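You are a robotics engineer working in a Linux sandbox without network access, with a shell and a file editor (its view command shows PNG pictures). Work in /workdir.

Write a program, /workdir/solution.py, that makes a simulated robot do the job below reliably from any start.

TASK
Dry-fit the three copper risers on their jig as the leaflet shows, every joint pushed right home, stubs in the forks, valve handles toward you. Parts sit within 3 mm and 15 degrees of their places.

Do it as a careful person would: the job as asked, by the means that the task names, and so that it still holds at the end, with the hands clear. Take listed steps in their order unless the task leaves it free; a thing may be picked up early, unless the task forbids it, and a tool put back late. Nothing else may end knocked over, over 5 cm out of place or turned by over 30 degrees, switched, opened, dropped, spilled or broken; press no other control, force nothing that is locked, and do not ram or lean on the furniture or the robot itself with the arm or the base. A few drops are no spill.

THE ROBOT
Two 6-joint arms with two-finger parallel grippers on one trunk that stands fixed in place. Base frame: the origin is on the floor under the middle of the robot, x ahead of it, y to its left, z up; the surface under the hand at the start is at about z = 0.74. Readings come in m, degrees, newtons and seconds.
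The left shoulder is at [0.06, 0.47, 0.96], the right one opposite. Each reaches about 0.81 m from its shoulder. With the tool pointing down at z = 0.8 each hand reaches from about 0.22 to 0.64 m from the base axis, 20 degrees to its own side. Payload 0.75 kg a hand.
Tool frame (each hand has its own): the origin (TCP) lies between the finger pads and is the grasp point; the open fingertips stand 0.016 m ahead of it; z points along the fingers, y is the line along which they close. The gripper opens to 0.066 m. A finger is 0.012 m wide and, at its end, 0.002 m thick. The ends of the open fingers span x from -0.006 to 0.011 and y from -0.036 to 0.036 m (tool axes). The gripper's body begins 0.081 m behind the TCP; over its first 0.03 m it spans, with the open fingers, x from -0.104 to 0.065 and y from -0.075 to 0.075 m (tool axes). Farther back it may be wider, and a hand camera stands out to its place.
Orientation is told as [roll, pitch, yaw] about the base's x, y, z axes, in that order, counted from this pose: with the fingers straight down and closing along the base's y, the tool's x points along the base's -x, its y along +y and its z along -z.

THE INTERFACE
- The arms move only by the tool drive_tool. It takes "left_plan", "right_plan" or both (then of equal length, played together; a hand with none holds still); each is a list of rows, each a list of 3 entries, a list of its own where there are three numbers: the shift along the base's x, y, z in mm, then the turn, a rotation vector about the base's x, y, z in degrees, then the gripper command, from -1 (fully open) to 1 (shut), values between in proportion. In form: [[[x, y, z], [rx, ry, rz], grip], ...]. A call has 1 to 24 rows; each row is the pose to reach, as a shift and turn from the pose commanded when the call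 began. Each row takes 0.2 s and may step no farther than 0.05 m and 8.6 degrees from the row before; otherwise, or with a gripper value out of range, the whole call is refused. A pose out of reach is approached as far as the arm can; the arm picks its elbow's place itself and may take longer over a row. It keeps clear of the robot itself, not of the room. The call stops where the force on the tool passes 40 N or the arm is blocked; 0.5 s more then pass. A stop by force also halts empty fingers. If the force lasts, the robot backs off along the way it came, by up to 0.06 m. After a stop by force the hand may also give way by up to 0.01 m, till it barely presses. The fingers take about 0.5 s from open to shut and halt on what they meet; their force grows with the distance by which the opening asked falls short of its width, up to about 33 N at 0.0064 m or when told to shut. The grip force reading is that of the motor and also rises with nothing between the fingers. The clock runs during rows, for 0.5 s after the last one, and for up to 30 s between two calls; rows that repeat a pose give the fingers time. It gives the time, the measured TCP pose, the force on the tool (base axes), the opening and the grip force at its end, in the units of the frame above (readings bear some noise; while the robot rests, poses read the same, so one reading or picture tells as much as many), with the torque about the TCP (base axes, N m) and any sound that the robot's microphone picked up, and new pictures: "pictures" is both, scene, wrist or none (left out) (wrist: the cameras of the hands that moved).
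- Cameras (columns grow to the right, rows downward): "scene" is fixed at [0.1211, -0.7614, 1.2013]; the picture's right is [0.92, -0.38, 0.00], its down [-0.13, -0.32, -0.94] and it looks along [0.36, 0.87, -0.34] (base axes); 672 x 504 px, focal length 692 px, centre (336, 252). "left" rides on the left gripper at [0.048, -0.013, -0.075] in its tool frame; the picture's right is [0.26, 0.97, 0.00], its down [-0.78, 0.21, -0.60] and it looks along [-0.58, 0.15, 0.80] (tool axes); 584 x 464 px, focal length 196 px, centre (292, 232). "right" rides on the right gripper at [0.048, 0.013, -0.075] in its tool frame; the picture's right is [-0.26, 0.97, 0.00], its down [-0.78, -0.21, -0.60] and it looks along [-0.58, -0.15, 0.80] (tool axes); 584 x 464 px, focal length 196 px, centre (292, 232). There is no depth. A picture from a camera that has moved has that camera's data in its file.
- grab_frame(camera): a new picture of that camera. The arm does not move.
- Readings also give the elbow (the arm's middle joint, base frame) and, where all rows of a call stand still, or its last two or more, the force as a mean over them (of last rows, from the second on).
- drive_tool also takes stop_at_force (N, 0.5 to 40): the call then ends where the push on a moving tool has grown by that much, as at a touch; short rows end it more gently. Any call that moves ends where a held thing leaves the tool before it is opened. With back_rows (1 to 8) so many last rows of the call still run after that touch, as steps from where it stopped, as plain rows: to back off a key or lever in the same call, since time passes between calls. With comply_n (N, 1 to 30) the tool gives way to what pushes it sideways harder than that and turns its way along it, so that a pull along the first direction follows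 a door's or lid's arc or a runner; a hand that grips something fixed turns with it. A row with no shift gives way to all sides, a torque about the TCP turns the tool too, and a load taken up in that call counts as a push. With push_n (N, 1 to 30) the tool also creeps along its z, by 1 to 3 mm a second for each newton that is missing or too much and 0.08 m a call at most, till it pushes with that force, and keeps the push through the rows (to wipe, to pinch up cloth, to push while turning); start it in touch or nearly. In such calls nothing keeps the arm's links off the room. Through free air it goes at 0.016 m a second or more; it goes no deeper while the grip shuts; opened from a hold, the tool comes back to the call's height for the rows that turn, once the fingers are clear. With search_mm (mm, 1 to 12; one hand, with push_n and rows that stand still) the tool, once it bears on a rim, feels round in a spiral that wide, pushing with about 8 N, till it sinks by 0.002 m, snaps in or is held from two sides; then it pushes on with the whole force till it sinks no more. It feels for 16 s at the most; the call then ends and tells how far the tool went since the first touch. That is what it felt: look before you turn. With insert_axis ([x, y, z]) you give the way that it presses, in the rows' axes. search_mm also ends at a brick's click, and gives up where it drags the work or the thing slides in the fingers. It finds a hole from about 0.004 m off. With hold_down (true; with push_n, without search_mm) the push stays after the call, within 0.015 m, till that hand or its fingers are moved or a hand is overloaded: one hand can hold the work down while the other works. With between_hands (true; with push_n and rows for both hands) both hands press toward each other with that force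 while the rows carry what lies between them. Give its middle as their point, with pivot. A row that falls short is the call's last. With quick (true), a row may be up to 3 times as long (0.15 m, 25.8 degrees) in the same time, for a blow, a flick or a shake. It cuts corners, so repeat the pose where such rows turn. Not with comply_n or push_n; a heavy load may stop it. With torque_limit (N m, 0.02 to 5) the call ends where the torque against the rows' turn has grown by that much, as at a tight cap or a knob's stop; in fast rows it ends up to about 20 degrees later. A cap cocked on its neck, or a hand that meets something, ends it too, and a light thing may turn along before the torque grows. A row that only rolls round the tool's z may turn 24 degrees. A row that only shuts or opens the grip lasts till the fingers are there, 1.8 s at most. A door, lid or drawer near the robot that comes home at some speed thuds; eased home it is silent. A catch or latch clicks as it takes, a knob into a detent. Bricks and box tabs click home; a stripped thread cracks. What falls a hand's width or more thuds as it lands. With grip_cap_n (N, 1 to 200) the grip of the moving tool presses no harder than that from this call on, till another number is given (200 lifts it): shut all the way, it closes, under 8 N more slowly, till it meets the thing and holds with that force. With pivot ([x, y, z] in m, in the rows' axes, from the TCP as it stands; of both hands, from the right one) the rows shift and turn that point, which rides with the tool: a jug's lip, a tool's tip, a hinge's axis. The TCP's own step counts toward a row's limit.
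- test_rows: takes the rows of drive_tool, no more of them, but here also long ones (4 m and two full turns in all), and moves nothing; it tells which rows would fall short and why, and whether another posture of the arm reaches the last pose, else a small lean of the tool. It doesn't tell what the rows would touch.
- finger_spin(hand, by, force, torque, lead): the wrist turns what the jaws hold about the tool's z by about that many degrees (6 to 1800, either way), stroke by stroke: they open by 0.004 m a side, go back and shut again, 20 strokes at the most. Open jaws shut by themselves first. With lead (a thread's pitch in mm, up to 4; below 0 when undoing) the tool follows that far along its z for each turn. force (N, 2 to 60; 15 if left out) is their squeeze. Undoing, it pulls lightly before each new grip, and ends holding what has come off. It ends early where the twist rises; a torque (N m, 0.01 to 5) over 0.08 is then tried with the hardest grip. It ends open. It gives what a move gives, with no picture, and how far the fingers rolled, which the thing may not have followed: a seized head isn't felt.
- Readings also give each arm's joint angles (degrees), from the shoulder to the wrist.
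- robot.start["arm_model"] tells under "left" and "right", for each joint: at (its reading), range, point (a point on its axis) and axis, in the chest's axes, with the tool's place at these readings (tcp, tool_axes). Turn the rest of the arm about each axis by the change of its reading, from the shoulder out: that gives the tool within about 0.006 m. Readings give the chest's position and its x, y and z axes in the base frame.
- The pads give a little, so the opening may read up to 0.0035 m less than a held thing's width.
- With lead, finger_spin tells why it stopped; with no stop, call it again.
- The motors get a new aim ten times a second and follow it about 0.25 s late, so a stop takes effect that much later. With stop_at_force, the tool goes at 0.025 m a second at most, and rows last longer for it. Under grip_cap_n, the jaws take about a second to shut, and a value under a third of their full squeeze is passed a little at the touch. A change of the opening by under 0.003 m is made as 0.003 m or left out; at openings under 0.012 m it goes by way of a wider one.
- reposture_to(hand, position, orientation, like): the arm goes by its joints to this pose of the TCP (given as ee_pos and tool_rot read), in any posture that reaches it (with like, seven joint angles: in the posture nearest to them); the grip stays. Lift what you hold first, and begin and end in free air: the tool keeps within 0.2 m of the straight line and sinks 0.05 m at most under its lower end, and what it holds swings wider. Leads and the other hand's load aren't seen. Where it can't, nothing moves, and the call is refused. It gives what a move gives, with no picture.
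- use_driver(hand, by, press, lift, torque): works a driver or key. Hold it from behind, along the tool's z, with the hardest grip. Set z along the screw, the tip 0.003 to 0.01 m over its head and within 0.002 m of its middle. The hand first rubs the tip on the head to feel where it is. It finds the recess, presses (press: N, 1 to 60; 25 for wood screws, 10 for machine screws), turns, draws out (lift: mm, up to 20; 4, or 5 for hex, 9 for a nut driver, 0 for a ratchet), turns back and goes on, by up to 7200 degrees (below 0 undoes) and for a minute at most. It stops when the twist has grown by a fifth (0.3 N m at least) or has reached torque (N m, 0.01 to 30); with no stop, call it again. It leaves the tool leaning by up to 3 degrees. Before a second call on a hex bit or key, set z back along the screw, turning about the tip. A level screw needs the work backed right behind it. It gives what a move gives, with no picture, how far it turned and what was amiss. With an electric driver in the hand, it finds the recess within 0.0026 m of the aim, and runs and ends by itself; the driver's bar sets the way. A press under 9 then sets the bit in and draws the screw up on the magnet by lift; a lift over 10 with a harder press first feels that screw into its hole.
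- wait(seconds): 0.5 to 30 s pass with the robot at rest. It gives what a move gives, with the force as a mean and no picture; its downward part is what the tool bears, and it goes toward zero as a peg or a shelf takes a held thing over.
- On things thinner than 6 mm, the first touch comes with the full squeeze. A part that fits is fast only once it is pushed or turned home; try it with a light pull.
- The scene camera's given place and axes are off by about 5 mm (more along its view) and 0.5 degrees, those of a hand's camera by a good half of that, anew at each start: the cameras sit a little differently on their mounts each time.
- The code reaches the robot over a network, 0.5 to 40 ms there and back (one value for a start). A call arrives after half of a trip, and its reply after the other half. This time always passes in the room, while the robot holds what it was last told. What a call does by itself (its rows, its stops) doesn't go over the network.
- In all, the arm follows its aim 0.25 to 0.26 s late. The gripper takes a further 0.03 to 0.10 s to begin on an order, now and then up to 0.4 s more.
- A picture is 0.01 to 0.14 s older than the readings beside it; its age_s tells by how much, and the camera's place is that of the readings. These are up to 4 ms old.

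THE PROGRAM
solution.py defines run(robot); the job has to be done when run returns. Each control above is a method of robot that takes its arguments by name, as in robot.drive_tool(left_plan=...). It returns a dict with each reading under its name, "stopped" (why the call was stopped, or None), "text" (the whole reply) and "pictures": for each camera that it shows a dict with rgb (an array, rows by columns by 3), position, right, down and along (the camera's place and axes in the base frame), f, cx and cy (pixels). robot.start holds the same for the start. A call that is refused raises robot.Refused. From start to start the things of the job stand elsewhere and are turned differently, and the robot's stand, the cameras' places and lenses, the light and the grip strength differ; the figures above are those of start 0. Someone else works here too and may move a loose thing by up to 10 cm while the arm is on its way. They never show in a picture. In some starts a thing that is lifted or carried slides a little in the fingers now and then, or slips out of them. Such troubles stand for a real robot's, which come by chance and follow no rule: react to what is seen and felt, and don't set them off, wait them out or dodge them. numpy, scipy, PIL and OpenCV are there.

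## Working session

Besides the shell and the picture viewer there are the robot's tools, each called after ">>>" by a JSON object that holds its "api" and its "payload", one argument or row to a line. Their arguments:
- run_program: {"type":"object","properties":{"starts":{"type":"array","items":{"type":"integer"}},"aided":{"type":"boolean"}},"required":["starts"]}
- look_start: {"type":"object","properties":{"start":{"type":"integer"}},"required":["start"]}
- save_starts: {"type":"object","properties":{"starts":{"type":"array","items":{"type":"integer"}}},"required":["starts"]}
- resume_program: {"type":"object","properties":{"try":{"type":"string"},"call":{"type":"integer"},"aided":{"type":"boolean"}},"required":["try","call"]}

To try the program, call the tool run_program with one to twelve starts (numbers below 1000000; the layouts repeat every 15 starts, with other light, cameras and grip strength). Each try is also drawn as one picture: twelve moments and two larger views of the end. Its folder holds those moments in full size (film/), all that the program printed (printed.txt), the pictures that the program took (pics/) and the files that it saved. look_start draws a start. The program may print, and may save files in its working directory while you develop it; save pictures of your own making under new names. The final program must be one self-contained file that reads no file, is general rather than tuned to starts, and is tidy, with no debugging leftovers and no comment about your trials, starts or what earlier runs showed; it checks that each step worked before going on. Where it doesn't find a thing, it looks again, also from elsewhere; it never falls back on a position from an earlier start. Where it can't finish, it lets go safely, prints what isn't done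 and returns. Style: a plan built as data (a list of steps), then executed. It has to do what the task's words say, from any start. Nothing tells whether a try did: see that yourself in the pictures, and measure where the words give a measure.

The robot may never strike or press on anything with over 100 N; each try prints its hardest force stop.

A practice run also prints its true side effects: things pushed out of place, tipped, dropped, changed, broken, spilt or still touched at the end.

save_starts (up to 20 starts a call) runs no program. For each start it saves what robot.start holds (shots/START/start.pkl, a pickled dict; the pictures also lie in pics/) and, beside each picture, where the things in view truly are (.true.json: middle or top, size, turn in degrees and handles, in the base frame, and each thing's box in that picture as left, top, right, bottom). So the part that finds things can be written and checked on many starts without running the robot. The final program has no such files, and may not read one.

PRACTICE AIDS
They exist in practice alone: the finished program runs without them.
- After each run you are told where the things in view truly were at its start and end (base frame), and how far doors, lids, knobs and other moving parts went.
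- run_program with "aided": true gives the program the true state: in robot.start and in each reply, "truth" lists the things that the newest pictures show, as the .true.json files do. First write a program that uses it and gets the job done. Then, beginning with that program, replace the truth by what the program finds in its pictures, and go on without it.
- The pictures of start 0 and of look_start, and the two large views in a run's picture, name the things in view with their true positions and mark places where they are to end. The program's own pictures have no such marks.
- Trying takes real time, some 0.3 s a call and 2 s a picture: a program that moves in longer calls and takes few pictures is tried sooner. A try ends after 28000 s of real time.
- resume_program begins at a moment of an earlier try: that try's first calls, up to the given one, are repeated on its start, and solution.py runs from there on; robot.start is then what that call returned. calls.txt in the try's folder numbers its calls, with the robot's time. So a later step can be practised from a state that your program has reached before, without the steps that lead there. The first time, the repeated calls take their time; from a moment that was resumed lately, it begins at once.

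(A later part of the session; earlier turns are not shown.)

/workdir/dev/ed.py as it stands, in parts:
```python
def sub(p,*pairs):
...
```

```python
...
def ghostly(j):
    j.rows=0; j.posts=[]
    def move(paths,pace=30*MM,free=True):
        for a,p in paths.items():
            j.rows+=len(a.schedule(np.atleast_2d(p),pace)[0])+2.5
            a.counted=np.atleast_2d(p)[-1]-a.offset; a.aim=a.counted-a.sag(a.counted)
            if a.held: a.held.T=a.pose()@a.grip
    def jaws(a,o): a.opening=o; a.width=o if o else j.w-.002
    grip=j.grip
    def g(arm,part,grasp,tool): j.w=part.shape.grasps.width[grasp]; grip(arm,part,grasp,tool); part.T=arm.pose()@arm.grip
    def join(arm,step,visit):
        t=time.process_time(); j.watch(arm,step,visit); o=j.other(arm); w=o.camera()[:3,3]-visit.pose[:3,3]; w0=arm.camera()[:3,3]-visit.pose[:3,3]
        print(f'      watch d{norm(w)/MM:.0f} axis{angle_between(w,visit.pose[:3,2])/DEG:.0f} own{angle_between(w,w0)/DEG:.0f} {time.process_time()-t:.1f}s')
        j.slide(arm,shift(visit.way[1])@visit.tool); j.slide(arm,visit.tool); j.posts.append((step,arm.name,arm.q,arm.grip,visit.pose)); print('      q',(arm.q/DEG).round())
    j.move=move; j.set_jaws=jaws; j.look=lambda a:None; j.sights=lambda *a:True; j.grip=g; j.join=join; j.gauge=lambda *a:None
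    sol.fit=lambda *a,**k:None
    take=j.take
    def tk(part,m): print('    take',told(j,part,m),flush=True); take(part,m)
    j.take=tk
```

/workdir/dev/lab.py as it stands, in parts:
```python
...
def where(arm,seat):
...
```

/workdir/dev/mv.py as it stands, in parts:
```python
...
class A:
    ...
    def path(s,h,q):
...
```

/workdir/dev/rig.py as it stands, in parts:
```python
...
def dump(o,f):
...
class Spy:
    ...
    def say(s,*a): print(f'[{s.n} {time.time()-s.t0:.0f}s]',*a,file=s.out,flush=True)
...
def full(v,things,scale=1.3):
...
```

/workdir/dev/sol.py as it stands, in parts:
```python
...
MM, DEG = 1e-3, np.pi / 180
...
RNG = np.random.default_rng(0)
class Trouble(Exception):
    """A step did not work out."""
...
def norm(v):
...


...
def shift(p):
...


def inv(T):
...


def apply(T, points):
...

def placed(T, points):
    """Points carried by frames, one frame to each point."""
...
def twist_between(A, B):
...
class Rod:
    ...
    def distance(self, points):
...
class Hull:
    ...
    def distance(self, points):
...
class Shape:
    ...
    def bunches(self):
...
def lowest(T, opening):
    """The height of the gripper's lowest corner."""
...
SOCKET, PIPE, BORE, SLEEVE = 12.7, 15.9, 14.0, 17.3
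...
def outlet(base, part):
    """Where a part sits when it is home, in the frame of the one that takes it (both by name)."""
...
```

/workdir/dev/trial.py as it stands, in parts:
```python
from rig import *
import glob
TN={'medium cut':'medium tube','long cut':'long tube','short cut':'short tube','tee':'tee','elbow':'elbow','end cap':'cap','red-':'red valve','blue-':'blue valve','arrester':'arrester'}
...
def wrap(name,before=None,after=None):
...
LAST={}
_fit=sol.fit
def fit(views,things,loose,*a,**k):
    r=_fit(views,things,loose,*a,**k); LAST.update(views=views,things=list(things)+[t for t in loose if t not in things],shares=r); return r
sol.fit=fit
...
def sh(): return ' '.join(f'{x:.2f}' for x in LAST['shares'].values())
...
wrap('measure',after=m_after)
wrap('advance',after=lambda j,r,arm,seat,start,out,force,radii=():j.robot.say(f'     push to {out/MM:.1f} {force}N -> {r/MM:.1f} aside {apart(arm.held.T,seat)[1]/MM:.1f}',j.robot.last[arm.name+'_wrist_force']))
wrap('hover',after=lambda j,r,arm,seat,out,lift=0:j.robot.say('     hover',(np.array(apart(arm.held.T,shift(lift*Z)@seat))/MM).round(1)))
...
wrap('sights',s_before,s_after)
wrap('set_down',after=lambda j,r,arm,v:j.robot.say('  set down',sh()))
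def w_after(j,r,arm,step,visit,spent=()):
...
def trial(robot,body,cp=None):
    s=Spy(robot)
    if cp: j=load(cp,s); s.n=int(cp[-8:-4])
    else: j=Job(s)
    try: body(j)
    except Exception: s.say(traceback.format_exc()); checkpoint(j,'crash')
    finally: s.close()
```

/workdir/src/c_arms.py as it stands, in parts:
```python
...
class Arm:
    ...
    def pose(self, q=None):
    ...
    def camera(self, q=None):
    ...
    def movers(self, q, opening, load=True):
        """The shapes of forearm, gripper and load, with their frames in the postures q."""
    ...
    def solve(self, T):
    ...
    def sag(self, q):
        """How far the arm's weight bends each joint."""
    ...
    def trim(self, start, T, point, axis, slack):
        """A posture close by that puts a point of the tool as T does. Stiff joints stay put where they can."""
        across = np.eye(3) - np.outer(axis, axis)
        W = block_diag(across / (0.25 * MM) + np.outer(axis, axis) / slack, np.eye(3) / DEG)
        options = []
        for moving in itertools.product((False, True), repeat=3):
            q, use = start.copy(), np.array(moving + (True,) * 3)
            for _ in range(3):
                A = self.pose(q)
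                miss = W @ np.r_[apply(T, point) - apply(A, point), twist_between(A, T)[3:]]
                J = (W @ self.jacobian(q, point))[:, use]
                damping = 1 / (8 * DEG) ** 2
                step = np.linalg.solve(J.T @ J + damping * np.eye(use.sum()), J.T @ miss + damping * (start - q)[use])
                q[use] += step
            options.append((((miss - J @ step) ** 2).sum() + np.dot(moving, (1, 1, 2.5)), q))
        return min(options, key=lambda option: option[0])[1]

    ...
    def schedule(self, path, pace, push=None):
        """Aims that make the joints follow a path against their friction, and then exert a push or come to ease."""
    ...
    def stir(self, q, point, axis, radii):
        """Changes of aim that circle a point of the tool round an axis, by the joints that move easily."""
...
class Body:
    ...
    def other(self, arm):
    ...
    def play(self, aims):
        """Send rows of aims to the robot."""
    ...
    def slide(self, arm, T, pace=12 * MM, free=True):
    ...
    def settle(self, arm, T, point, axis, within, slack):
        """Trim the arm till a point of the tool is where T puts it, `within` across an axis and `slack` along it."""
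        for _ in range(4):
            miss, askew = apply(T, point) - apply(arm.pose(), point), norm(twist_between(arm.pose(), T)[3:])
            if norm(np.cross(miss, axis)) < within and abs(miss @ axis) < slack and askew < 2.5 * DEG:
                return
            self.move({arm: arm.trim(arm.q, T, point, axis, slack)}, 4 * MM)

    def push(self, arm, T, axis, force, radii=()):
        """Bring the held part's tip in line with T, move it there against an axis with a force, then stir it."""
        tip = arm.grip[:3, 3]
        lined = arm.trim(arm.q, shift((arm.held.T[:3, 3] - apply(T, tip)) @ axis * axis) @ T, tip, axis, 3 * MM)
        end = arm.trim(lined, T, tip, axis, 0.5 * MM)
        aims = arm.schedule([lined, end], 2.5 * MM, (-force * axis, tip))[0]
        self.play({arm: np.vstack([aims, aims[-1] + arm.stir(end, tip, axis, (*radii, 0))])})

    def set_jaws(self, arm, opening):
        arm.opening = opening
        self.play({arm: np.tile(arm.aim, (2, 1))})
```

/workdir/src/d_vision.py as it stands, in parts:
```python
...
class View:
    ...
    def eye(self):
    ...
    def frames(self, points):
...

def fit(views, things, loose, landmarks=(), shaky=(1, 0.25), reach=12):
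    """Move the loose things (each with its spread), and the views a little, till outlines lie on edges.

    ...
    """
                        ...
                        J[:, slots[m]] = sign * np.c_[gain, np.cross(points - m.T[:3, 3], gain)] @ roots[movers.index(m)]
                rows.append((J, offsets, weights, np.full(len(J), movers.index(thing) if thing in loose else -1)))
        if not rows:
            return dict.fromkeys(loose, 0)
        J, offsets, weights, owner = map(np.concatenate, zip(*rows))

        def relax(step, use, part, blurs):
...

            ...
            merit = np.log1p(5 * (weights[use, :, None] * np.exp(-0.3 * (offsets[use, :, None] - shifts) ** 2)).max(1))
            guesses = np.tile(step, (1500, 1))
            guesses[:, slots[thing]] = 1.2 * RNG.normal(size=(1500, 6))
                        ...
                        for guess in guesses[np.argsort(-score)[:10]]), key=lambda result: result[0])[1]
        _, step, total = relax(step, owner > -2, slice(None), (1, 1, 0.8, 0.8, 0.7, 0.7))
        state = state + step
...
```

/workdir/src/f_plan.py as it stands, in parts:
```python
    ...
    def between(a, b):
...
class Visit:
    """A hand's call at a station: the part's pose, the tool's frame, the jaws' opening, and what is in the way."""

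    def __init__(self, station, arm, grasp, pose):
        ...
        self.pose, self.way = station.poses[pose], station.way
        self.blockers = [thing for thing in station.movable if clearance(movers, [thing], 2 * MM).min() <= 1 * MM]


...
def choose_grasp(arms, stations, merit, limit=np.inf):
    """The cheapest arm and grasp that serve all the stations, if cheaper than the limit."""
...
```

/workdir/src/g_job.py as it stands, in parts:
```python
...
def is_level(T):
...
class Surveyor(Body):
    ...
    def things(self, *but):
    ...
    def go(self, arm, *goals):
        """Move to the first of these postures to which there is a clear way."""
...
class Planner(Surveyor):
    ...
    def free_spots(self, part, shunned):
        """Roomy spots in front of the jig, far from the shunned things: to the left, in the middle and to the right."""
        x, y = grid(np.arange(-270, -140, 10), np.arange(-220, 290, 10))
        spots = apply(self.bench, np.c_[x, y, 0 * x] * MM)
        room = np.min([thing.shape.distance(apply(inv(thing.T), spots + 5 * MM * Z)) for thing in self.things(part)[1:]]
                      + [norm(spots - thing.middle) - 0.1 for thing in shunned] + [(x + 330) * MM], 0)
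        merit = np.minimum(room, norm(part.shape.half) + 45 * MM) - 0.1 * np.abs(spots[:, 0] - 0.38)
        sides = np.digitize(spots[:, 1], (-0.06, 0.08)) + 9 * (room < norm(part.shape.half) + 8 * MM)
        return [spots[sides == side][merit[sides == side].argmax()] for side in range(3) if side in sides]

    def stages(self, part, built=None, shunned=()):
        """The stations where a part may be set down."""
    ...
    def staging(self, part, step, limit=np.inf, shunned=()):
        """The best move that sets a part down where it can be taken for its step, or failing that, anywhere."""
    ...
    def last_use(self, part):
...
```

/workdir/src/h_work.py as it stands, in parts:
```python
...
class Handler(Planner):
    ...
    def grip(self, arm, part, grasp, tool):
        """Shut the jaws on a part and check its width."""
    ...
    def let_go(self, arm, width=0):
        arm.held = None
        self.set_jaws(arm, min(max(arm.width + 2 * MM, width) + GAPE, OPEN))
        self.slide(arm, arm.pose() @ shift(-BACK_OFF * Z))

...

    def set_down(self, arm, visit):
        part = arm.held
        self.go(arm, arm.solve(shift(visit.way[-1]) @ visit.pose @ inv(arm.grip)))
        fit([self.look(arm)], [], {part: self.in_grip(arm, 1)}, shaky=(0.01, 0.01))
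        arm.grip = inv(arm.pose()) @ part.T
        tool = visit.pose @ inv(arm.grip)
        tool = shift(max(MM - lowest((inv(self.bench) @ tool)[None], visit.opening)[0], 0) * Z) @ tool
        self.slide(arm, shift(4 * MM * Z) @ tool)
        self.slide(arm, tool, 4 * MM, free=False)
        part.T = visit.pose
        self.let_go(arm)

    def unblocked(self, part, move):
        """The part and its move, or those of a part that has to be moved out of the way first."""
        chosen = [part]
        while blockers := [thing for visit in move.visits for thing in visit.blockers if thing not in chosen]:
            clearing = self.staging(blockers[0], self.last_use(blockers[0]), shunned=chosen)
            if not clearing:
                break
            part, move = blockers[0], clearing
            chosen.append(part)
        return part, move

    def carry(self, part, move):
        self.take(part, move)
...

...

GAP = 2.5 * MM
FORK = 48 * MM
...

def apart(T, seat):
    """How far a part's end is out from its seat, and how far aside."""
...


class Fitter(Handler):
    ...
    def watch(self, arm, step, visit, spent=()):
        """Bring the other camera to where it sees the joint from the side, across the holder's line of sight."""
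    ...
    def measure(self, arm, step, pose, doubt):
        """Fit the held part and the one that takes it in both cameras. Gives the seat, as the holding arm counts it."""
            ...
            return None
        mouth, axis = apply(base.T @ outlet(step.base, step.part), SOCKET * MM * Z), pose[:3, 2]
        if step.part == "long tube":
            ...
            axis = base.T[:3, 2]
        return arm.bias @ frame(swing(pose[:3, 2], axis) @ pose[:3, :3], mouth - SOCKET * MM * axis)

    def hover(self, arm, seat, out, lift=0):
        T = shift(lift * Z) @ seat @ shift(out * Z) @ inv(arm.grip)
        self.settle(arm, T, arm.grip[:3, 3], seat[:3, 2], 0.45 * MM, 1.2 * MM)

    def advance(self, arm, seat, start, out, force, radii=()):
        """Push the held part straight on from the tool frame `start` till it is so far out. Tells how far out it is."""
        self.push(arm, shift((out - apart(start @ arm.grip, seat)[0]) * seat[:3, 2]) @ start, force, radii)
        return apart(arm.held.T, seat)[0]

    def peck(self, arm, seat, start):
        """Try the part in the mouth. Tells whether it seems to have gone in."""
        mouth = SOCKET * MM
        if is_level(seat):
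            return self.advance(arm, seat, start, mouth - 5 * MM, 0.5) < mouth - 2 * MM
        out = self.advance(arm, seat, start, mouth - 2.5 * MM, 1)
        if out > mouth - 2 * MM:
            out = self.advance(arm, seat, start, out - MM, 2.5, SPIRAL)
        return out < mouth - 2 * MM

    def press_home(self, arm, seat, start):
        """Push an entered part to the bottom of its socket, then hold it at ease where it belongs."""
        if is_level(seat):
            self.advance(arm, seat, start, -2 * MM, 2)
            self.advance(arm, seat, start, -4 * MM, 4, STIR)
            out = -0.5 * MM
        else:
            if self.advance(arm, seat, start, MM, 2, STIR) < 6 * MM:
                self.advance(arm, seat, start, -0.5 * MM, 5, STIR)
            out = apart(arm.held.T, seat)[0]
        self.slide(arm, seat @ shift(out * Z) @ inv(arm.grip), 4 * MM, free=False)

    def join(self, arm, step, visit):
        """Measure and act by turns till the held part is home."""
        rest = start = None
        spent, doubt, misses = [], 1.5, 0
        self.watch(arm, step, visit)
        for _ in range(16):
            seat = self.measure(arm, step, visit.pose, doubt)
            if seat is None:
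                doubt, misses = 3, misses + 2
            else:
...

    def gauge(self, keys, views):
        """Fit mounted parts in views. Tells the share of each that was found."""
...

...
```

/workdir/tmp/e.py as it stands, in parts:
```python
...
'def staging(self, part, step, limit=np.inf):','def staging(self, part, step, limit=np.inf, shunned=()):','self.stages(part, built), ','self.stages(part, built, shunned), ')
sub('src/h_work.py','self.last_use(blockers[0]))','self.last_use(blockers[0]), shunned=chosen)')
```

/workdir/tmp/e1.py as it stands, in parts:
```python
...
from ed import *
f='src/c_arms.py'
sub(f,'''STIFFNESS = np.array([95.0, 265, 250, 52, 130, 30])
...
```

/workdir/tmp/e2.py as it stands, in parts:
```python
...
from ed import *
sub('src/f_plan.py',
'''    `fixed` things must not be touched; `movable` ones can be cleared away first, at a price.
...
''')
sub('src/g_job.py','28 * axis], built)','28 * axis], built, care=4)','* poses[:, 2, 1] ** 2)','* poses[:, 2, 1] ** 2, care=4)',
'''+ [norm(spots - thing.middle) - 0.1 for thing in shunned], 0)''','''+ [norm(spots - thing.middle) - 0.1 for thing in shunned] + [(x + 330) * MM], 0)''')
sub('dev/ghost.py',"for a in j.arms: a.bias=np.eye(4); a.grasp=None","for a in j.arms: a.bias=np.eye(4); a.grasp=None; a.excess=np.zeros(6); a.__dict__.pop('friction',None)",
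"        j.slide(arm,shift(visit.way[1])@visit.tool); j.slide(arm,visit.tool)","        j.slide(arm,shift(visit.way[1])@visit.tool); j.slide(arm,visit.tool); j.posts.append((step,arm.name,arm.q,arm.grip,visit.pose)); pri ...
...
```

>>> {"api": "run_program", "payload": {
  "starts": [13,3]
}}

```text
start 13: the program ran to its end; ended at 647 s after 328 calls; force stops 0; side effects: none; picture: runs/032_start13/film.png
truly, at the start (base frame, m): medium cut tube middle [0.458, 0.172, 0.778], turned 90.0 degrees; medium cut tube middle [0.506, 0.218, 0.778], turned 90.0 degrees; medium cut tube middle [0.554, 0.172, 0.778], turned 90.0 degrees; bright copper tee middle [0.346, 0.2, 0.749], turned -167.0 degrees; bright copper tee middle [0.341, -0.194, 0.749], turned 152.0 degrees; bright copper elbow middle [0.435, 0.024, 0.749], turned 132.0 degrees; long cut tube middle [0.632, -0.205, 0.748], turned -8.0 degrees; bright end cap middle [0.409, 0.222, 0.747], turned -89.0 degrees; long cut tube middle [0.54, -0.19, 0.754], turned 0.0 degrees; bright end cap middle [0.392, -0.03, 0.747], turned 126.0 degrees; long cut tube middle [0.492, -0.19, 0.754], turned 0.0 degrees; bright end cap middle [0.33, -0.123, 0.747], turned -115.0 degrees; short cut tube middle [0.467, 0.092, 0.762], turned 131.0 degrees; short cut tube middle [0.353, -0.067, 0.762], turned -70.0 degrees; red-handled ball valve middle [0.442, -0.103, 0.765], turned 82.0 degrees; water hammer arrester middle [0.674, 0.233, 0.78], turned 109.0 degrees
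truly, at the end (base frame, m): medium cut tube middle [0.458, 0.172, 0.778], turned 90.0 degrees; medium cut tube middle [0.506, 0.218, 0.778], turned 90.0 degrees; medium cut tube middle [0.554, 0.172, 0.778], turned 90.0 degrees; bright copper tee middle [0.346, 0.2, 0.749], turned -167.0 degrees; bright copper tee middle [0.341, -0.194, 0.749], turned 152.0 degrees; bright copper elbow middle [0.435, 0.024, 0.749], turned 132.0 degrees; long cut tube middle [0.632, -0.205, 0.748], turned -8.0 degrees; bright end cap middle [0.409, 0.222, 0.747], turned -89.0 degrees; long cut tube middle [0.54, -0.19, 0.754], turned 0.0 degrees; bright end cap middle [0.392, -0.03, 0.747], turned 126.0 degrees; long cut tube middle [0.492, -0.19, 0.754], turned 0.0 degrees; bright end cap middle [0.33, -0.123, 0.747], turned -115.0 degrees; short cut tube middle [0.467, 0.092, 0.762], turned 131.0 degrees; short cut tube middle [0.353, -0.067, 0.762], turned -70.0 degrees; red-handled ball valve middle [0.442, -0.103, 0.765], turned 82.0 degrees; water hammer arrester middle [0.674, 0.233, 0.78], turned 109.0 degrees

start 3: the program ran to its end; ended at 834 s after 336 calls; force stops 0; side effects: none; picture: runs/032_start3/film.png
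truly, at the start (base frame, m): medium cut tube middle [0.408, 0.122, 0.778], turned 90.0 degrees; medium cut tube middle [0.456, 0.168, 0.778], turned 90.0 degrees; medium cut tube middle [0.504, 0.122, 0.778], turned 90.0 degrees; bright copper tee middle [0.328, 0.077, 0.749], turned 174.0 degrees; bright copper tee middle [0.371, -0.265, 0.749], turned -176.0 degrees; bright copper elbow middle [0.407, -0.018, 0.749], turned 154.0 degrees; long cut tube middle [0.614, -0.269, 0.748], turned -14.0 degrees; bright end cap middle [0.275, 0.129, 0.747], turned 118.0 degrees; long cut tube middle [0.514, -0.245, 0.754], turned 35.0 degrees; bright end cap middle [0.266, -0.101, 0.747], turned -153.0 degrees; long cut tube middle [0.442, -0.24, 0.754], turned 0.0 degrees; bright end cap middle [0.305, -0.036, 0.747], turned 60.0 degrees; short cut tube middle [0.275, 0.228, 0.762], turned 177.0 degrees; short cut tube middle [0.309, -0.119, 0.762], turned 50.0 degrees; red-handled ball valve middle [0.443, -0.145, 0.765], turned 122.0 degrees; water hammer arrester middle [0.624, 0.128, 0.78], turned 161.0 degrees
truly, at the end (base frame, m): medium cut tube middle [0.408, 0.122, 0.778], turned 90.0 degrees; medium cut tube middle [0.456, 0.168, 0.778], turned 90.0 degrees; medium cut tube middle [0.504, 0.122, 0.778], turned 90.0 degrees; bright copper tee middle [0.328, 0.077, 0.749], turned 174.0 degrees; bright copper tee middle [0.371, -0.265, 0.749], turned -176.0 degrees; bright copper elbow middle [0.407, -0.018, 0.749], turned 154.0 degrees; long cut tube middle [0.614, -0.269, 0.748], turned -14.0 degrees; bright end cap middle [0.275, 0.129, 0.747], turned 118.0 degrees; long cut tube middle [0.514, -0.245, 0.754], turned 35.0 degrees; bright end cap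 middle [0.266, -0.101, 0.747], turned -153.0 degrees; long cut tube middle [0.442, -0.24, 0.754], turned 0.0 degrees; bright end cap middle [0.305, -0.036, 0.747], turned 60.0 degrees; short cut tube middle [0.275, 0.228, 0.762], turned 177.0 degrees; short cut tube middle [0.309, -0.119, 0.762], turned 50.0 degrees; red-handled ball valve middle [0.443, -0.145, 0.765], turned 122.0 degrees; water hammer arrester middle [0.624, 0.128, 0.78], turned 161.0 degrees
```

```bash
cd /workdir; cat runs/032*/exp.txt
```

```text
[3 7s] Step(part='long tube', riser='hot', base='tee') [-51.  30.  65.  16.  73. 126.]
[30 43s] trim     hover [ 0.1  0.6 -0.2] [0.7 0.7 0.4] end [-0.1 -0.1  0.6  1.3] [0.5 0.5 0.8 0.4] rms 0.67 in 9 3.5s
[57 84s] trim+n   hover [ 0.2  0.4 -0.1] [1.4 0.7 0.8] end [-0.1 -0.7  0.2  1.8] [0.9 1.  0.6 0.5] rms 1.52 in 1 3.9s
[84 124s] line     hover [ 0.3  0.4 -0.1] [0.5 0.7 0.9] end [-0.7 -0.4  0.5  0.4] [0.6 0.7 0.8 0.1] rms 1.23 in 2 4.3s
[111 171s] line+n   hover [ 0.2 -0.2 -0.1] [0.7 1.  1. ] end [-0.9 -0.4 -0.5  0.5] [0.5 0.8 0.4 0.3] rms 1.36 in 1 4.6s
[138 201s] waist    hover [ 0.2  0.2 -0.1] [0.3 0.6 0.8] end [-0.  -0.2  0.6  1.6] [0.3 0.7 0.5 0.3] rms 0.79 in 8 3.4s
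[165 243s] waist+n  hover [-0.1  0.2  0.2] [0.4 0.7 0.9] end [ 0.1 -0.4 -0.1  1.8] [0.7 0.8 0.6 0.4] rms 1.17 in 4 3.7s
[166 245s] Step(part='cap', riser='cold', base='long tube') [-64.  31.  71.  38.  60.  99.]
[193 279s] trim     hover [ 0.2  0.  -0.2] [0.6 0.6 0.6] end [ 0.1  0.7 -0.2  1.3] [0.3 0.7 0.6 0.3] rms 1.06 in 4 3.5s
[220 321s] trim+n   hover [ 0.2  0.1 -0. ] [0.3 0.7 0.6] end [ 0.  -0.2 -0.4  1.6] [0.3 0.5 0.3 0.1] rms 0.6 in 8 3.7s
[247 365s] line     hover [-0.1  0.  -0.1] [1.1 1.1 0.6] end [-0.9  0.4  0.2  0.5] [0.8 0.6 0.7 0.1] rms 1.35 in 3 4.4s
[274 411s] line+n   hover [-0.1  0.4  0.2] [0.8 1.  0.7] end [-1.5  0.1 -0.3  0.7] [0.5 0.8 0.6 0.3] rms 1.78 in 1 4.7s
[301 439s] waist    hover [ 0.2  0.1 -0.1] [0.4 0.5 0.7] end [ 0.3 -0.  -0.3  1.7] [0.5 0.8 0.7 0.4] rms 1.0 in 6 3.5s
[328 472s] waist+n  hover [ 0.3  0.  -0.1] [0.7 0.8 0.7] end [ 0.2 -0.2 -1.   1.6] [0.5 0.8 0.6 0.2] rms 0.98 in 2 3.8s
[2 5s] Step(part='tee', riser='hot', base='medium tube') [-29.  37.  58. -37.  68.  70.]
[29 49s] trim     hover [ 0.1 -0.1  1. ] [0.6 0.3 1.8] end [ 0.3 -0.2 -0.8  1. ] [0.8 0.6 1.2 0.2] rms 1.03 in 4 4.6s
[56 96s] trim+n   hover [0.  0.1 0.3] [0.6 0.4 2. ] end [ 0.3 -0.3 -2.2  1.2] [0.9 0.5 1.3 0.3] rms 1.07 in 2 4.9s
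[83 140s] line     hover [0.2 0.1 0.1] [1.  0.4 1.6] end [ 0.2  0.5 -1.7  0.4] [0.6 0.4 0.7 0.1] rms 0.86 in 6 4.7s
[110 189s] line+n   hover [-0.  -0.   0.5] [1.2 0.7 1.8] end [ 0.1 -0.3 -3.7  0.8] [0.9 0.4 1.1 0.3] rms 1.07 in 3 5.0s
[137 227s] waist    hover [-0.2 -0.   0.1] [1.  0.6 1. ] end [1.3 0.6 0.7 3.1] [0.7 0.5 0.5 0.7] rms 1.63 in 0 3.9s
[164 271s] waist+n  hover [0.  0.1 0.4] [0.9 0.6 0.5] end [0.9 0.5 0.3 4.5] [0.7 0.4 1.  0.6] rms 1.29 in 3 4.1s
[165 274s] Step(part='short tube', riser='cold', base='tee') [-46.  34.  57.   4.  48.  -6.]
[192 323s] trim     hover [ 0.5 -0.6  1.4] [0.8 0.7 2.4] end [-0.3  0.2 -1.   0.7] [0.6 1.  1.5 0.3] rms 1.16 in 5 4.8s
[219 373s] trim+n   hover [ 0.  -0.   0.7] [0.9 0.7 1.7] end [ 0.3  0.1 -2.4  1.1] [0.8 0.9 1.1 0.3] rms 1.28 in 4 4.9s
[246 417s] line     hover [ 0.3  0.4 -0.1] [0.5 0.9 1.4] end [ 0.1 -0.1 -0.6  0.3] [0.5 0.7 1.9 0.1] rms 0.84 in 5 4.5s
[273 456s] line+n   hover [-0.4  0.2  0.4] [0.5 0.8 1.6] end [ 0.1  0.3 -2.4  0.6] [0.9 0.9 1.4 0.3] rms 1.27 in 5 4.9s
[305 524s] waist    hover [1.  0.9 1.8] [1.1 0.9 1.9] end [ 4.7 -4.6 21.4 14. ] [2.2 2.9 9.5 6.5] rms 7.48 in 0 8.1s
[336 606s] waist+n  hover [1.1 0.8 3.1] [0.9 1.4 1.3] end [ 5.4 -4.3 22.9 15.6] [3.3 2.9 7.3 5.1] rms 8.16 in 0 8.1s
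```

```bash
cd /workdir; df -h . | tail -1; du -sh runs; ls runs/028_start3 runs/028_start3/pics | head -60; head -c 600 runs/028_start3/calls.txt; cat runs/028_start3/exp.txt | cut -c1-230 | head -60
```

```text
/dev/vda        252G  3.2G   78G   4% /
1.3G	runs
runs/028_start3:
0071_s.jpg
0080_m.jpg
0086_m.jpg
0091_m.jpg
0099_m.jpg
0103_g.jpg
0110_s.jpg
0119_m.jpg
0125_m.jpg
0131_m.jpg
0136_m.jpg
0144_m.jpg
0147_m.jpg
0152_m.jpg
0156_m.jpg
0166_m.jpg
0170_g.jpg
0176_s.jpg
0194_s.jpg
calls.txt
cp0067.pkl
cp0105.pkl
cp0172.pkl
cp0194.pkl
exp.txt
film
film.png
log.pkl
pics
printed.txt
solution.py

runs/028_start3/pics:
000_left.json
000_left.png
000_right.json
000_right.png
000_scene.json
000_scene.png
004_left.json
004_left.png
007_left.json
007_left.png
009_left.json
009_left.png
012_left.json
012_left.png
016_left.json
016_left.png
019_left.json
019_left.png
021_left.json
021_left.png
024_left.json
024_left.png
026_left.json
026_left.png
029_left.json
029_left.png
1 4.6 s drive_tool
2 9.0 s drive_tool
3 9.0 s grab_frame
4 14.2 s drive_tool
5 14.2 s grab_frame
6 18.2 s drive_tool
7 18.2 s grab_frame
8 21.2 s drive_tool
9 21.2 s grab_frame
10 26.7 s drive_tool
11 30.8 s drive_tool
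12 30.9 s grab_frame
13 33.6 s drive_tool
14 33.7 s grab_frame
15 37.0 s drive_tool
16 37.1 s grab_frame
17 40.0 s drive_tool
18 40.1 s grab_frame
19 44.0 s drive_tool
20 44.1 s grab_frame
21 47.0 s drive_tool
22 47.1 s grab_frame
23 52.5 s drive_tool
24 56.8 s drive_tool
25 56.9 s grab_frame
26 62.0 s drive_tool
27 62.1 s grab_frame
28 66.0 s drive_tool
29 66.1 s grab_frame
30 [67 187s] == survey jig [544.66 -46.25 755.28] missing [] clock 178 cpu 34
[67 217s] take medium tube@[-137, 173] R c3.7 hold[0, 0, 45] d8 az50/t40/r0 > az91/t40/r0
[71 239s]   sight True 0.67 [ 0.9  1.1 -1.3] [ 0.  0. -0.] [407.6 126.2 773.9] medi(408,122,778 t0 y90)
[75 251s]   width 0.0146
[78 267s]   watch d170 axis52 own84
[80 269s]   meas [-0.1 -0.9 33.2] tilt 1 0.65 0.42 bias [-0.4 -0.6 -0.6] slip [ 0.4 -0.6 -2.3] [ 1.  0. -1.] flan[0.1 -0.0 -0.2|-0 -0 0] medi(544,-52,835 t1 y130)
[84 286s]      hover [15.6  2. ]
[86 288s]   meas [ 1.8 -1.  16.6] tilt 1 0.67 0.51 bias [-0.6 -0.6 -1.1] slip [ 1.2 -0.4 -3.8] [ 1.  1. -1.] flan[0.2 0.0 -0.2|0 -0 -0] medi(547,-51,818 t1 y129)
[89 300s]      hover [16.1  0.3]
[91 301s]   meas [-0.1 -0.7 16.8] tilt 1 0.68 0.61 bias [-0.6 -0.9 -1.3] slip [ 1.3 -0.3 -4.7] [ 1.  1. -0.] flan[0.2 0.1 -0.1|-0 -0 0] medi(545,-50,817 t1 y130)
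[92 305s]      hover [15.4  0.3]
[93 307s]      push to 10.2 1N -> 11.9 aside 1.0 [0.5, -0.3, 1.9]
[94 312s]      push to 10.9 2.5N -> 8.7 aside 0.2 [1.0, 1.5, 0.5]
[95 315s]      push to 1.0 2N -> 0.1 aside 0.4 [7.0, 3.3, 6.0]
[96 319s]      push to -0.5 5N -> 0.0 aside 0.5 [-4.7, -2.4, 7.5]
[99 324s]   meas [-0.2 -0.7  0.7] tilt 1 0.69 0.57 bias [-0.8 -0.7 -1.3] slip [ 2.  -0.1 -5.2] [ 1.  2. -1.] flan[0.1 0.2 0.0|-0 -0 0] medi(546,-50,801 t1 y130)
[103 330s]   gauge flan[0.1 0.1 -0.3|-0 -0 -0]0.70 medi[-0.2 0.0 -0.5|-1 1 0]0.50 medi(545,-50,800 t0 y130)
[105 337s] == cold medium tube clock 296 cpu 68
[105 340s] take medium tube@[-88, 218] L c3.0 hold[0, 0, 38] d8 az1/t60/r0 > az-96/t60/r-0
[110 354s]   sight True 0.67 [5.9 0.4 0.4] [0. 0. 0.] [460.8 171.8 775.7] medi(456,168,778 t0 y90)
[113 363s]   width 0.0147
[117 384s]   watch d154 axis77 own114
[119 386s]   meas [-1.9 -0.  32.2] tilt 0 0.61 0.49 bias [-1.  -0.3 -1. ] slip [ 1.7 -0.2 -0.1] [-0.  0. -1.] flan[0.2 -0.1 -0.2|0 0 -0] medi(544,35,833 t0 y-6)
[123 401s]      hover [18.   2.7]
[125 403s]   meas [ 2.8 -1.1 17.4] tilt 0 0.61 0.47 bias [-1.1 -0.3 -1.1] slip [ 2.5 -0.  -0. ] [-0. -0. -1.] flan[0.2 0.0 -0.2|-0 0 0] medi(548,34,818 t1 y-6)
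[129 416s]      hover [20.5  2.5]
[131 418s]   meas [ 2.3 -0.9 20.1] tilt 1 0.61 0.46 bias [-1.1 -0.2 -1.3] slip [ 3.1  0.1 -0.1] [-0. -1. -1.] flan[0.1 -0.0 -0.1|-0 0 0] medi(548,33,822 t1 y-7)
[134 426s]      hover [15.3  0.2]
[136 428s]   meas [ 0.2  0.9 16.3] tilt 1 0.61 0.51 bias [-1.3 -0.3 -1.6] slip [ 3.   0.  -1.1] [-0. -1. -1.] flan[0.2 0.0 -0.2|-0 0 0] medi(546,34,817 t1 y-7)
[140 440s]      hover [17.8  0.3]
[141 442s]      push to 10.2 1N -> 12.5 aside 2.6 [-7.5, 4.1, 3.5]
[142 446s]      push to 11.5 2.5N -> 13.6 aside 0.1 [-4.2, 2.8, 0.8]
[144 449s]   meas [-0.1  0.7 13.2] tilt 1 0.61 0.47 bias [-1.2 -0.4 -1.5] slip [ 3.5 -0.2 -1.6] [-0. -2. -1.] flan[0.1 0.0 0.0|-0 0 0] medi(545,33,814 t1 y-7)
[147 455s]   meas [-1.3  1.3 12.3] tilt 2 0.64 0.44 bias [-1.1 -0.2 -1.3] slip [ 3.5 -0.  -1.9] [-0. -3. -1.] flan[0.1 0.2 0.0|-0 -0 0] medi(544,34,813 t1 y-7)
[150 506s]   watch d156 axis27 own92
[152 507s]   meas [-0.6  2.8 17.7] tilt 0 0.60 0.48 bias [-1.1 -0.2 -1.8] slip [ 3.7  0.1 -3.4] [-0. -1. -1.] flan[-0.0 0.0 0.1|-0 -0 0] medi(544,34,818 t1 y-7)
[154 512s]      hover [15.6  0.3]
[156 513s]   meas [ 0.1  1.5 15.4] tilt 2 0.61 0.60 bias [-0.9 -0.2 -1.6] slip [ 4.3 -0.  -4.6] [-0. -0. -1.] flan[0.0 -0.0 0.1|-0 -0 0] medi(545,31,816 t2 y-7)
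[159 522s]      hover [15.3  0.1]
[160 524s]      push to 10.2 1N -> 11.4 aside 0.5 [-10.6, 4.8, 2.1]
[161 528s]      push to 10.4 2.5N -> 5.9 aside 1.7 [4.4, -1.6, 0.8]
[162 532s]      push to 1.0 2N -> 0.2 aside 0.6 [2.3, 0.6, 1.2]
[163 535s]      push to -0.5 5N -> 0.0 aside 0.5 [-9.6, 5.5, 8.2]
[166 540s]   meas [ 0.5 -0.7  0.5] tilt 1 0.59 0.56 bias [-1.  -0.2 -2. ] slip [ 4.5  0.3 -4.3] [-1. -1. -0.] flan[-0.1 -0.1 0.5|-0 -0 0] medi(545,30,801 t1 y-6)
[170 545s]   gauge flan[0.0 -0.2 0.2|-0 -0 -0]0.62 medi[0.1 0.2 0.2|-0 -0 0]0.57 medi(545,30,800 t0 y-6)
[172 552s] == hot medium tube clock 471 cpu 99
[172 556s] take medium tube@[-41, 172] L c2.2 hold[0, 0, 24] d2 az1/t50/r-180 > az-110/t50/r180 STAGE[-270, 70, 15]
[176 569s]   sight True 0.43 [ 1.   0.4 -0.6] [ 0. -0. -0.] [503.2 125.6 775.1] medi(504,122,778 t0 y90)
[181 583s]   width 0.0137
[188 611s]   set down 0.38
[188 612s] take medium tube@[-270, 70] R c2.0 hold[0, 0, 31] d2 az111/t50/r0 > az91/t50/r0
[194 626s]   sight False 0.28 [-0.6  2.9  0. ] [0. 0. 0.] [273.7  24.4 771.2] medi(279,19,772 t0 y-21)
[194 626s] Traceback (most recent call last):
  File "/workdir/dev/trial.py", line 60, in trial
    try: body(j)
         ~~~~^^^
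  File "solution.py", line 5, in body
    for step in PLAN: j.mount(step)
                      ~~~~~~~^^^^^^
  File "/workdir/dev/trial.py", line 19, in g
```

```bash
cd /workdir; grep -v watch tmp/g5.txt | cut -c1-170 | head -50
```

```text
LAYOUT 5 [0.65 0.06]
  room 13.9s
    take medium tube@[-89, 219] L c11.7 hold[0, 0, 59] d12 az40/t50/r179 > az-65/t50/r-180
      q [ -27.   63.   42.  -46.   41. -115.]
   cold medium tube 9.8s
    take medium tube@[-41, 173] L c5.5 hold[0, 0, 59] d8 az31/t60/r0 > az-71/t60/r0
      q [-17.  58.  59. -73.  47. 101.]
   hot medium tube 6.4s
    take medium tube@[-137, 173] L c7.9 hold[0, 0, 45] d2 az30/t50/r-1 > az-29/t50/r0 STAGE[-270, -110, 14]
    take medium tube@[-270, -110] R c7.7 hold[0, 0, 59] d12 az90/t70/r-0 > az66/t70/r-0
      q [  27.   67.   47.   89.   36. -104.]
   return medium tube 8.7s
    take tee@[-233, -181] R c8.1 hold[0, 0, 6] d12 az86/t29/r178 > az-49/t60/r0 STAGE[-260, -150, 7]
  TROUBLE Step(part='tee', riser='cold', base='medium tube') the right arm finds no clear way 24 ['<module>', 'mount', 'fetch', 'carry', 'tk', 'take', 'approach', 'go']
    take tee@[-233, -181] R c8.0 hold[0, 0, 6] d12 az86/t29/r178 > az-49/t60/r0 STAGE[-260, -150, 7]
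    take tee@[-260, -150] L c5.5 hold[0, 0, 44] d8 az-4/t50/r0 > az-44/t50/r0
      q [-33.  53.  55. -23.  24.  29.]
   cold tee 3.0s
    take arrester@[-257, 286] L c2.8 hold[0, 0, 42] d2 az-99/t30/r-179 > az-179/t30/r-180 STAGE[-260, 260, 22]
    take arrester@[-260, 260] L c2.8 hold[0, 0, 42] d2 az-179/t30/r-180 > az-179/t30/r-180 STAGE[-260, 260, 22]
    take arrester@[-260, 260] L c2.8 hold[0, 0, 42] d2 az-179/t30/r-180 > az-179/t30/r-180 STAGE[-260, 260, 22]
    take arrester@[-260, 260] L c2.8 hold[0, 0, 42] d2 az-179/t30/r-180 > az-179/t30/r-180 STAGE[-260, 260, 22]
    take arrester@[-260, 260] L c2.8 hold[0, 0, 42] d2 az-179/t30/r-180 > az-179/t30/r-180 STAGE[-260, 260, 22]
    take arrester@[-260, 260] L c2.8 hold[0, 0, 42] d2 az-179/t30/r-180 > az-179/t30/r-180 STAGE[-260, 260, 22]
    take arrester@[-260, 260] L c2.8 hold[0, 0, 42] d2 az-179/t30/r-180 > az-179/t30/r-180 STAGE[-260, 260, 22]
    take arrester@[-260, 260] L c2.8 hold[0, 0, 42] d2 az-179/t30/r-180 > az-179/t30/r-180 STAGE[-260, 260, 22]
  TROUBLE Step(part='tee', riser='hot', base='medium tube') the tee does not come to hand 9 ['<module>', 'mount', 'fetch']
    take arrester@[-260, 260] L c2.8 hold[0, 0, 42] d2 az-179/t30/r-180 > az-179/t30/r-180 STAGE[-260, 260, 22]
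    take arrester@[-260, 260] L c2.8 hold[0, 0, 42] d2 az-179/t30/r-180 > az-179/t30/r-180 STAGE[-260, 260, 22]
    take arrester@[-260, 260] L c2.8 hold[0, 0, 42] d2 az-179/t30/r-180 > az-179/t30/r-180 STAGE[-260, 260, 22]
    take arrester@[-260, 260] L c2.8 hold[0, 0, 42] d2 az-179/t30/r-180 > az-179/t30/r-180 STAGE[-260, 260, 22]
    take arrester@[-260, 260] L c2.8 hold[0, 0, 42] d2 az-179/t30/r-180 > az-179/t30/r-180 STAGE[-260, 260, 22]
    take arrester@[-260, 260] L c2.8 hold[0, 0, 42] d2 az-179/t30/r-180 > az-179/t30/r-180 STAGE[-260, 260, 22]
    take arrester@[-260, 260] L c2.8 hold[0, 0, 42] d2 az-179/t30/r-180 > az-179/t30/r-180 STAGE[-260, 260, 22]
    take arrester@[-260, 260] L c2.8 hold[0, 0, 42] d2 az-179/t30/r-180 > az-179/t30/r-180 STAGE[-260, 260, 22]
  TROUBLE Step(part='tee', riser='hot', base='medium tube') the tee does not come to hand 9 ['<module>', 'mount', 'fetch']
    take arrester@[-260, 260] L c2.8 hold[0, 0, 42] d2 az-179/t30/r-180 > az-179/t30/r-180 STAGE[-260, 260, 22]
    take arrester@[-260, 260] L c2.8 hold[0, 0, 42] d2 az-179/t30/r-180 > az-179/t30/r-180 STAGE[-260, 260, 22]
    take arrester@[-260, 260] L c2.8 hold[0, 0, 42] d2 az-179/t30/r-180 > az-179/t30/r-180 STAGE[-260, 260, 22]
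    take arrester@[-260, 260] L c2.8 hold[0, 0, 42] d2 az-179/t30/r-180 > az-179/t30/r-180 STAGE[-260, 260, 22]
    take arrester@[-260, 260] L c2.8 hold[0, 0, 42] d2 az-179/t30/r-180 > az-179/t30/r-180 STAGE[-260, 260, 22]
    take arrester@[-260, 260] L c2.8 hold[0, 0, 42] d2 az-179/t30/r-180 > az-179/t30/r-180 STAGE[-260, 260, 22]
    take arrester@[-260, 260] L c2.8 hold[0, 0, 42] d2 az-179/t30/r-180 > az-179/t30/r-180 STAGE[-260, 260, 22]
    take arrester@[-260, 260] L c2.8 hold[0, 0, 42] d2 az-179/t30/r-180 > az-179/t30/r-180 STAGE[-260, 260, 22]
  TROUBLE Step(part='tee', riser='hot', base='medium tube') the tee does not come to hand 9 ['<module>', 'mount', 'fetch']
    take elbow@[-166, 4] L c12.1 hold[-22, 0, 28] d12 az-50/t21/r4 > az-49/t20/r1 STAGE[-260, -150, -10]
    take elbow@[-260, -150] R c10.5 hold[-22, 0, 28] d12 az-49/t20/r-179 > az71/t90/r-90
      q [ 26.  69.  53. 119.  53. 137.]
   return elbow 4.0s
    take long tube@[-119, -192] R c8.0 hold[0, 0, 54] d12 az-3/t10/r-95 > az-39/t0/r0 STAGE[-260, -150, -10]
```

```bash
cd /workdir; cat > tmp/e3.py <<'EOF'
import sys; sys.path.insert(0,'/workdir/dev')
from ed import *
sub('src/c_arms.py',
"W = block_diag(across / (0.25 * MM) + np.outer(axis, axis) / slack, np.eye(3) / DEG)",
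"W = block_diag(across / (0.25 * MM) + np.outer(axis, axis) / slack, (across + 0.25 * np.outer(axis, axis)) / DEG)",
"askew < 2.5 * DEG","askew < 3 * DEG")
between('src/c_arms.py','    def push(self, arm','    def set_jaws','''    def push(self, arm, T, axis, force, radii=()):
        """Move the held part against an axis to where the tool frame T puts it, add a force, then stir it."""
        tip = arm.grip[:3, 3]
        end = arm.trim(arm.q, T, tip, axis, 0.5 * MM)
        aims = arm.schedule([end], 2.5 * MM, (-force * axis, tip))[0]
        self.play({arm: np.vstack([aims, aims[-1] + arm.stir(end, tip, axis, (*radii, 0))])})

    def ease(self, arm):
        """Take the load off the joints where they stand."""
        self.play({arm: np.linspace(arm.aim, arm.counted - arm.sag(arm.counted), 4)[1:]})

''')
# ---- planner: keep cleared parts out of the hand's sweep
sub('src/f_plan.py','''        self.blockers = [''','''        self.sweep = np.vstack([placed(frames[:, None], shape.bunches.mean(1)).reshape(-1, 3) for shape, frames in movers])
        self.blockers = [''',"the jaws' opening, and what is in the way.","the jaws' opening, its sweep and what lies in it.")
sub('src/g_job.py','''far from the shunned things: to the left''','''off the sweep of the shunned visits: to the left''',
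'''        room = np.min([thing.shape.distance(apply(inv(thing.T), spots + 5 * MM * Z)) for thing in self.things(part)[1:]]
                      + [norm(spots - thing.middle) - 0.1 for thing in shunned] + [(x + 330) * MM], 0)
''','''        room = np.min([thing.shape.distance(apply(inv(thing.T), spots + 5 * MM * Z)) for thing in self.things(part)[1:]]
                      + [norm((spots[:, None] + 40 * MM * Z - visit.sweep) * (1, 1, 0.6)).min(1) - 25 * MM for visit in shunned]
                      + [(x + 330) * MM], 0)
''')
between('src/h_work.py','    def unblocked','    def carry','''    def unblocked(self, part, move):
        """The part and its move, or those of a part that has to be moved out of the way first."""
        chosen, visits = [part], list(move.visits)
        while blockers := [thing for visit in move.visits for thing in visit.blockers if thing not in chosen]:
            clearing = self.staging(blockers[0], self.last_use(blockers[0]), shunned=visits)
            if not clearing:
                break
            part, move = blockers[0], clearing
            chosen, visits = chosen + [part], visits + move.visits
        return part, move

''')
sub('src/h_work.py','''        arm.held = None
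        self.set_jaws(arm, min''','''        self.ease(arm)
        arm.held = None
        self.set_jaws(arm, min''')
between('src/h_work.py','    def set_down','    def unblocked','''    def set_down(self, arm, visit):
        """Lower the held part till it bears lightly on the bench, and leave it there."""
        part, tool = arm.held, visit.pose @ inv(arm.grip)
        self.go(arm, arm.solve(shift(visit.way[-1]) @ tool))
        self.slide(arm, shift(5 * MM * Z) @ tool)
        self.push(arm, shift(-min(lowest((inv(self.bench) @ tool)[None], 0)[0], 2.5 * MM) * Z) @ tool, Z, 1.5)
        rest = shift((part.middle - apply(visit.pose, part.shape.middle)) * (1, 1, 0)) @ visit.pose
        self.let_go(arm)
        part.T = rest

    def stow(self, arm):
        """Set the held part down anywhere, as it is held."""
        merit = np.where(np.arange(len(arm.held.shape.grasps)) == arm.grasp, 0, np.inf)
        moves = [move for stage in self.stages(arm.held) if (move := choose_grasp([arm], [stage], merit))]
        if not moves:
            raise Trouble(f"there is no place to set the {arm.held.name} down")
        self.set_down(arm, min(moves, key=lambda move: move.cost).visits[0])

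''')
between('src/h_work.py','GAP = 2.5','def apart','''MOUTH, GAP, FORK = SOCKET * MM, 4 * MM, 48 * MM
STIR = (0.5, 0.7, 0.7, 0.7, 0.5)
SPIRAL = (*np.linspace(0.5, 2.2, 13), 1.6, 0.8)


''')
between('src/h_work.py','    def hover','    def gauge','''    def hover(self, arm, seat, out, lift=0):
        """Hold the part so far out from its seat."""
        T = shift(lift * Z) @ seat @ shift(out * Z) @ inv(arm.grip)
        if norm(twist_between(arm.pose(), T) / np.repeat((10 * MM, 4 * DEG), 3)) > 1:
            self.slide(arm, T, 6 * MM)
        self.settle(arm, T, arm.grip[:3, 3], seat[:3, 2], 1.2 * MM, 2 * MM)

    def advance(self, arm, seat, out, force, radii=()):
        """Push the held part on till it is so far out from its seat. Tells how far out it is."""
        self.push(arm, seat @ shift(out * Z) @ inv(arm.grip), seat[:3, 2], force, radii)
        return apart(arm.held.T, seat)[0]

    def peck(self, arm, seat, firm):
        """Try the part in the mouth; on a firm mouth, feel round for it. Tells whether it seems to have gone in."""
        self.hover(arm, seat, MOUTH + GAP)
        out = self.advance(arm, seat, MOUTH - (2 if firm else 6 if is_level(seat) else 4.5) * MM, 0.5)
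        if firm and out > MOUTH - 2.5 * MM:
            out = self.advance(arm, seat, MOUTH - 2 * MM, 2.5, SPIRAL)
        return out < MOUTH - 2.5 * MM

    def press_home(self, arm, seat):
        """Push an entered part to the bottom of its socket, then hold it at ease where it belongs."""
        if is_level(seat):
            self.advance(arm, seat, -2 * MM, 2)
            self.advance(arm, seat, -4 * MM, 4, STIR)
            out = -0.5 * MM
        else:
            if self.advance(arm, seat, MM, 2, STIR) < 6 * MM:
                self.advance(arm, seat, -0.5 * MM, 5, STIR)
            out = apart(arm.held.T, seat)[0]
        self.slide(arm, seat @ shift(out * Z) @ inv(arm.grip), 4 * MM, free=False)

    def join(self, arm, step, visit):
        """Measure and act by turns till the held part is home."""
        rest, spent, doubt, misses = None, [], 1.5, 0
        self.watch(arm, step, visit)
        for _ in range(30):
            seat = self.measure(arm, step, visit.pose, doubt)
            if seat is None:
                doubt, misses = 3, misses + 4
            else:
                (out, aside), doubt = apart(arm.held.T, seat), 1
                if out < 1.5 * MM and aside < 2.5 * MM:
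                    return
                if out < MOUTH - 2 * MM and aside < 2 * MM:
                    self.press_home(arm, seat if rest is None else rest)
                elif out < MOUTH + MM:
                    self.hover(arm, seat if rest is None else rest, MOUTH + GAP)
                    misses += 1 if is_level(seat) else 3
                elif aside > 2.5 * MM or out > MOUTH + 2.5 * GAP:
                    if step.part == "long tube" and aside > 10 * MM:
                        self.hover(arm, seat, MOUTH + GAP, 17 * MM)
                    self.hover(arm, seat, MOUTH + GAP)
                else:
                    rest = seat
                    any(self.peck(arm, seat, step.base == "flange") for _ in range(1 if is_level(seat) else 3))
            if misses > 4:
                spent, misses = spent + [self.other(arm).camera()[:3, 3]], 0
                self.watch(arm, step, visit, spent)
        raise Trouble(f"the {step.part} does not go home on the {step.riser} riser")

''')
sub('src/h_work.py','outlet(step.base, step.part), SOCKET * MM * Z)','outlet(step.base, step.part), MOUTH * Z)','mouth - SOCKET * MM * axis','mouth - MOUTH * axis')
# ---- fit: second search along what one view leaves open
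between('src/d_vision.py','            guesses = np.tile(step','        _, step, total = relax','''            for trusted in (None, *views) if len(views) == 2 else (None,):
                j = J[use & (seer == trusted)][:, slots[thing]]
                guesses, scatter = np.tile(step, (1200, 1)), np.linalg.cholesky(np.linalg.inv(np.eye(6) + 0.1 * j.T @ j))
                guesses[1:, slots[thing]] += 1.4 * RNG.normal(size=(1199, 6)) @ scatter.T
                at = np.clip(np.rint((guesses @ J[use].T + span) * 4), 0, len(shifts) - 1).astype(int)
                score = merit[np.arange(use.sum()), at].sum(1) - (guesses ** 2).sum(1)
                step = max((relax(guess, use, slots[thing], (1.5, 1.5, 1, 1, 0.8, 0.8, 0.8))
                            for guess in [step, *guesses[np.argsort(-score)[:8]]]), key=lambda result: result[0])[1]
''')
sub('src/d_vision.py',"np.full(len(J), movers.index(thing) if thing in loose else -1)))","np.full(len(J), movers.index(thing) if thing in loose else -1), [view] * len(J)))",
"J, offsets, weights, owner = map","J, offsets, weights, owner, seer = map","shaky=(1, 0.25), reach=12","shaky=(1, 0.25), reach=15")
# ---- dev logging
sub('dev/trial.py','''    r=_fit(views,things,loose,*a,**k); LAST''','''    who=sys._getframe(1).f_code.co_name
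    if who in('measure','sights','gauge'):
        s=LAST['spy']; V=[copy.copy(v) for v in views]
        for v in V: v.rgb=v.arm=None
        os.makedirs('fits',exist_ok=True); dump((V,things,loose,a,k,s.seen),f'fits/{s.n:04d}_{who}.pkl')
    r=_fit(views,things,loose,*a,**k); LAST''','import glob','import glob,copy',
"wrap('advance',after=lambda j,r,arm,seat,start,out,force,radii=():","wrap('advance',after=lambda j,r,arm,seat,out,force,radii=():",
"wrap('set_down',after=lambda j,r,arm,v:j.robot.say('  set down',sh()))","wrap('set_down',after=lambda j,r,arm,v:j.robot.say('  set down'))\nwrap('look',after=lambda j,v,arm:setattr(v,'pic',f'{j.robot.n+1:03d}_{arm.name}'))",
"    s=Spy(robot)\n","    s=LAST['spy']=Spy(robot)\n")
sub('dev/ghost.py',"j.move=move;","j.move=move; j.ease=lambda a:None; j.push=lambda a,T,*x:j.slide(a,T);")
EOF
python3 tmp/e3.py && python3 build.py && grep -n "seer" src/d_vision.py; ls runs/028_start3/pics | sed -n 7,10p; grep grab runs/028_start3/calls.txt | sed -n 28,36p;  ls runs/028_start3/pics | grep png | sed -n 30,40p
```

```text
124:        J, offsets, weights, owner, seer = map(np.concatenate, zip(*rows))
142:                j = J[use & (seer == trusted)][:, slots[thing]]
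004_left.json
004_left.png
007_left.json
007_left.png
63 148.0 s grab_frame
65 151.6 s grab_frame
71 216.1 s grab_frame
79 241.4 s grab_frame
80 241.5 s grab_frame
85 253.8 s grab_frame
86 253.9 s grab_frame
90 262.3 s grab_frame
91 262.4 s grab_frame
080_right.png
083_right.png
085_right.png
093_right.png
103_right.png
104_left.png
110_right.png
111_left.png
116_right.png
117_left.png
125_right.png
```

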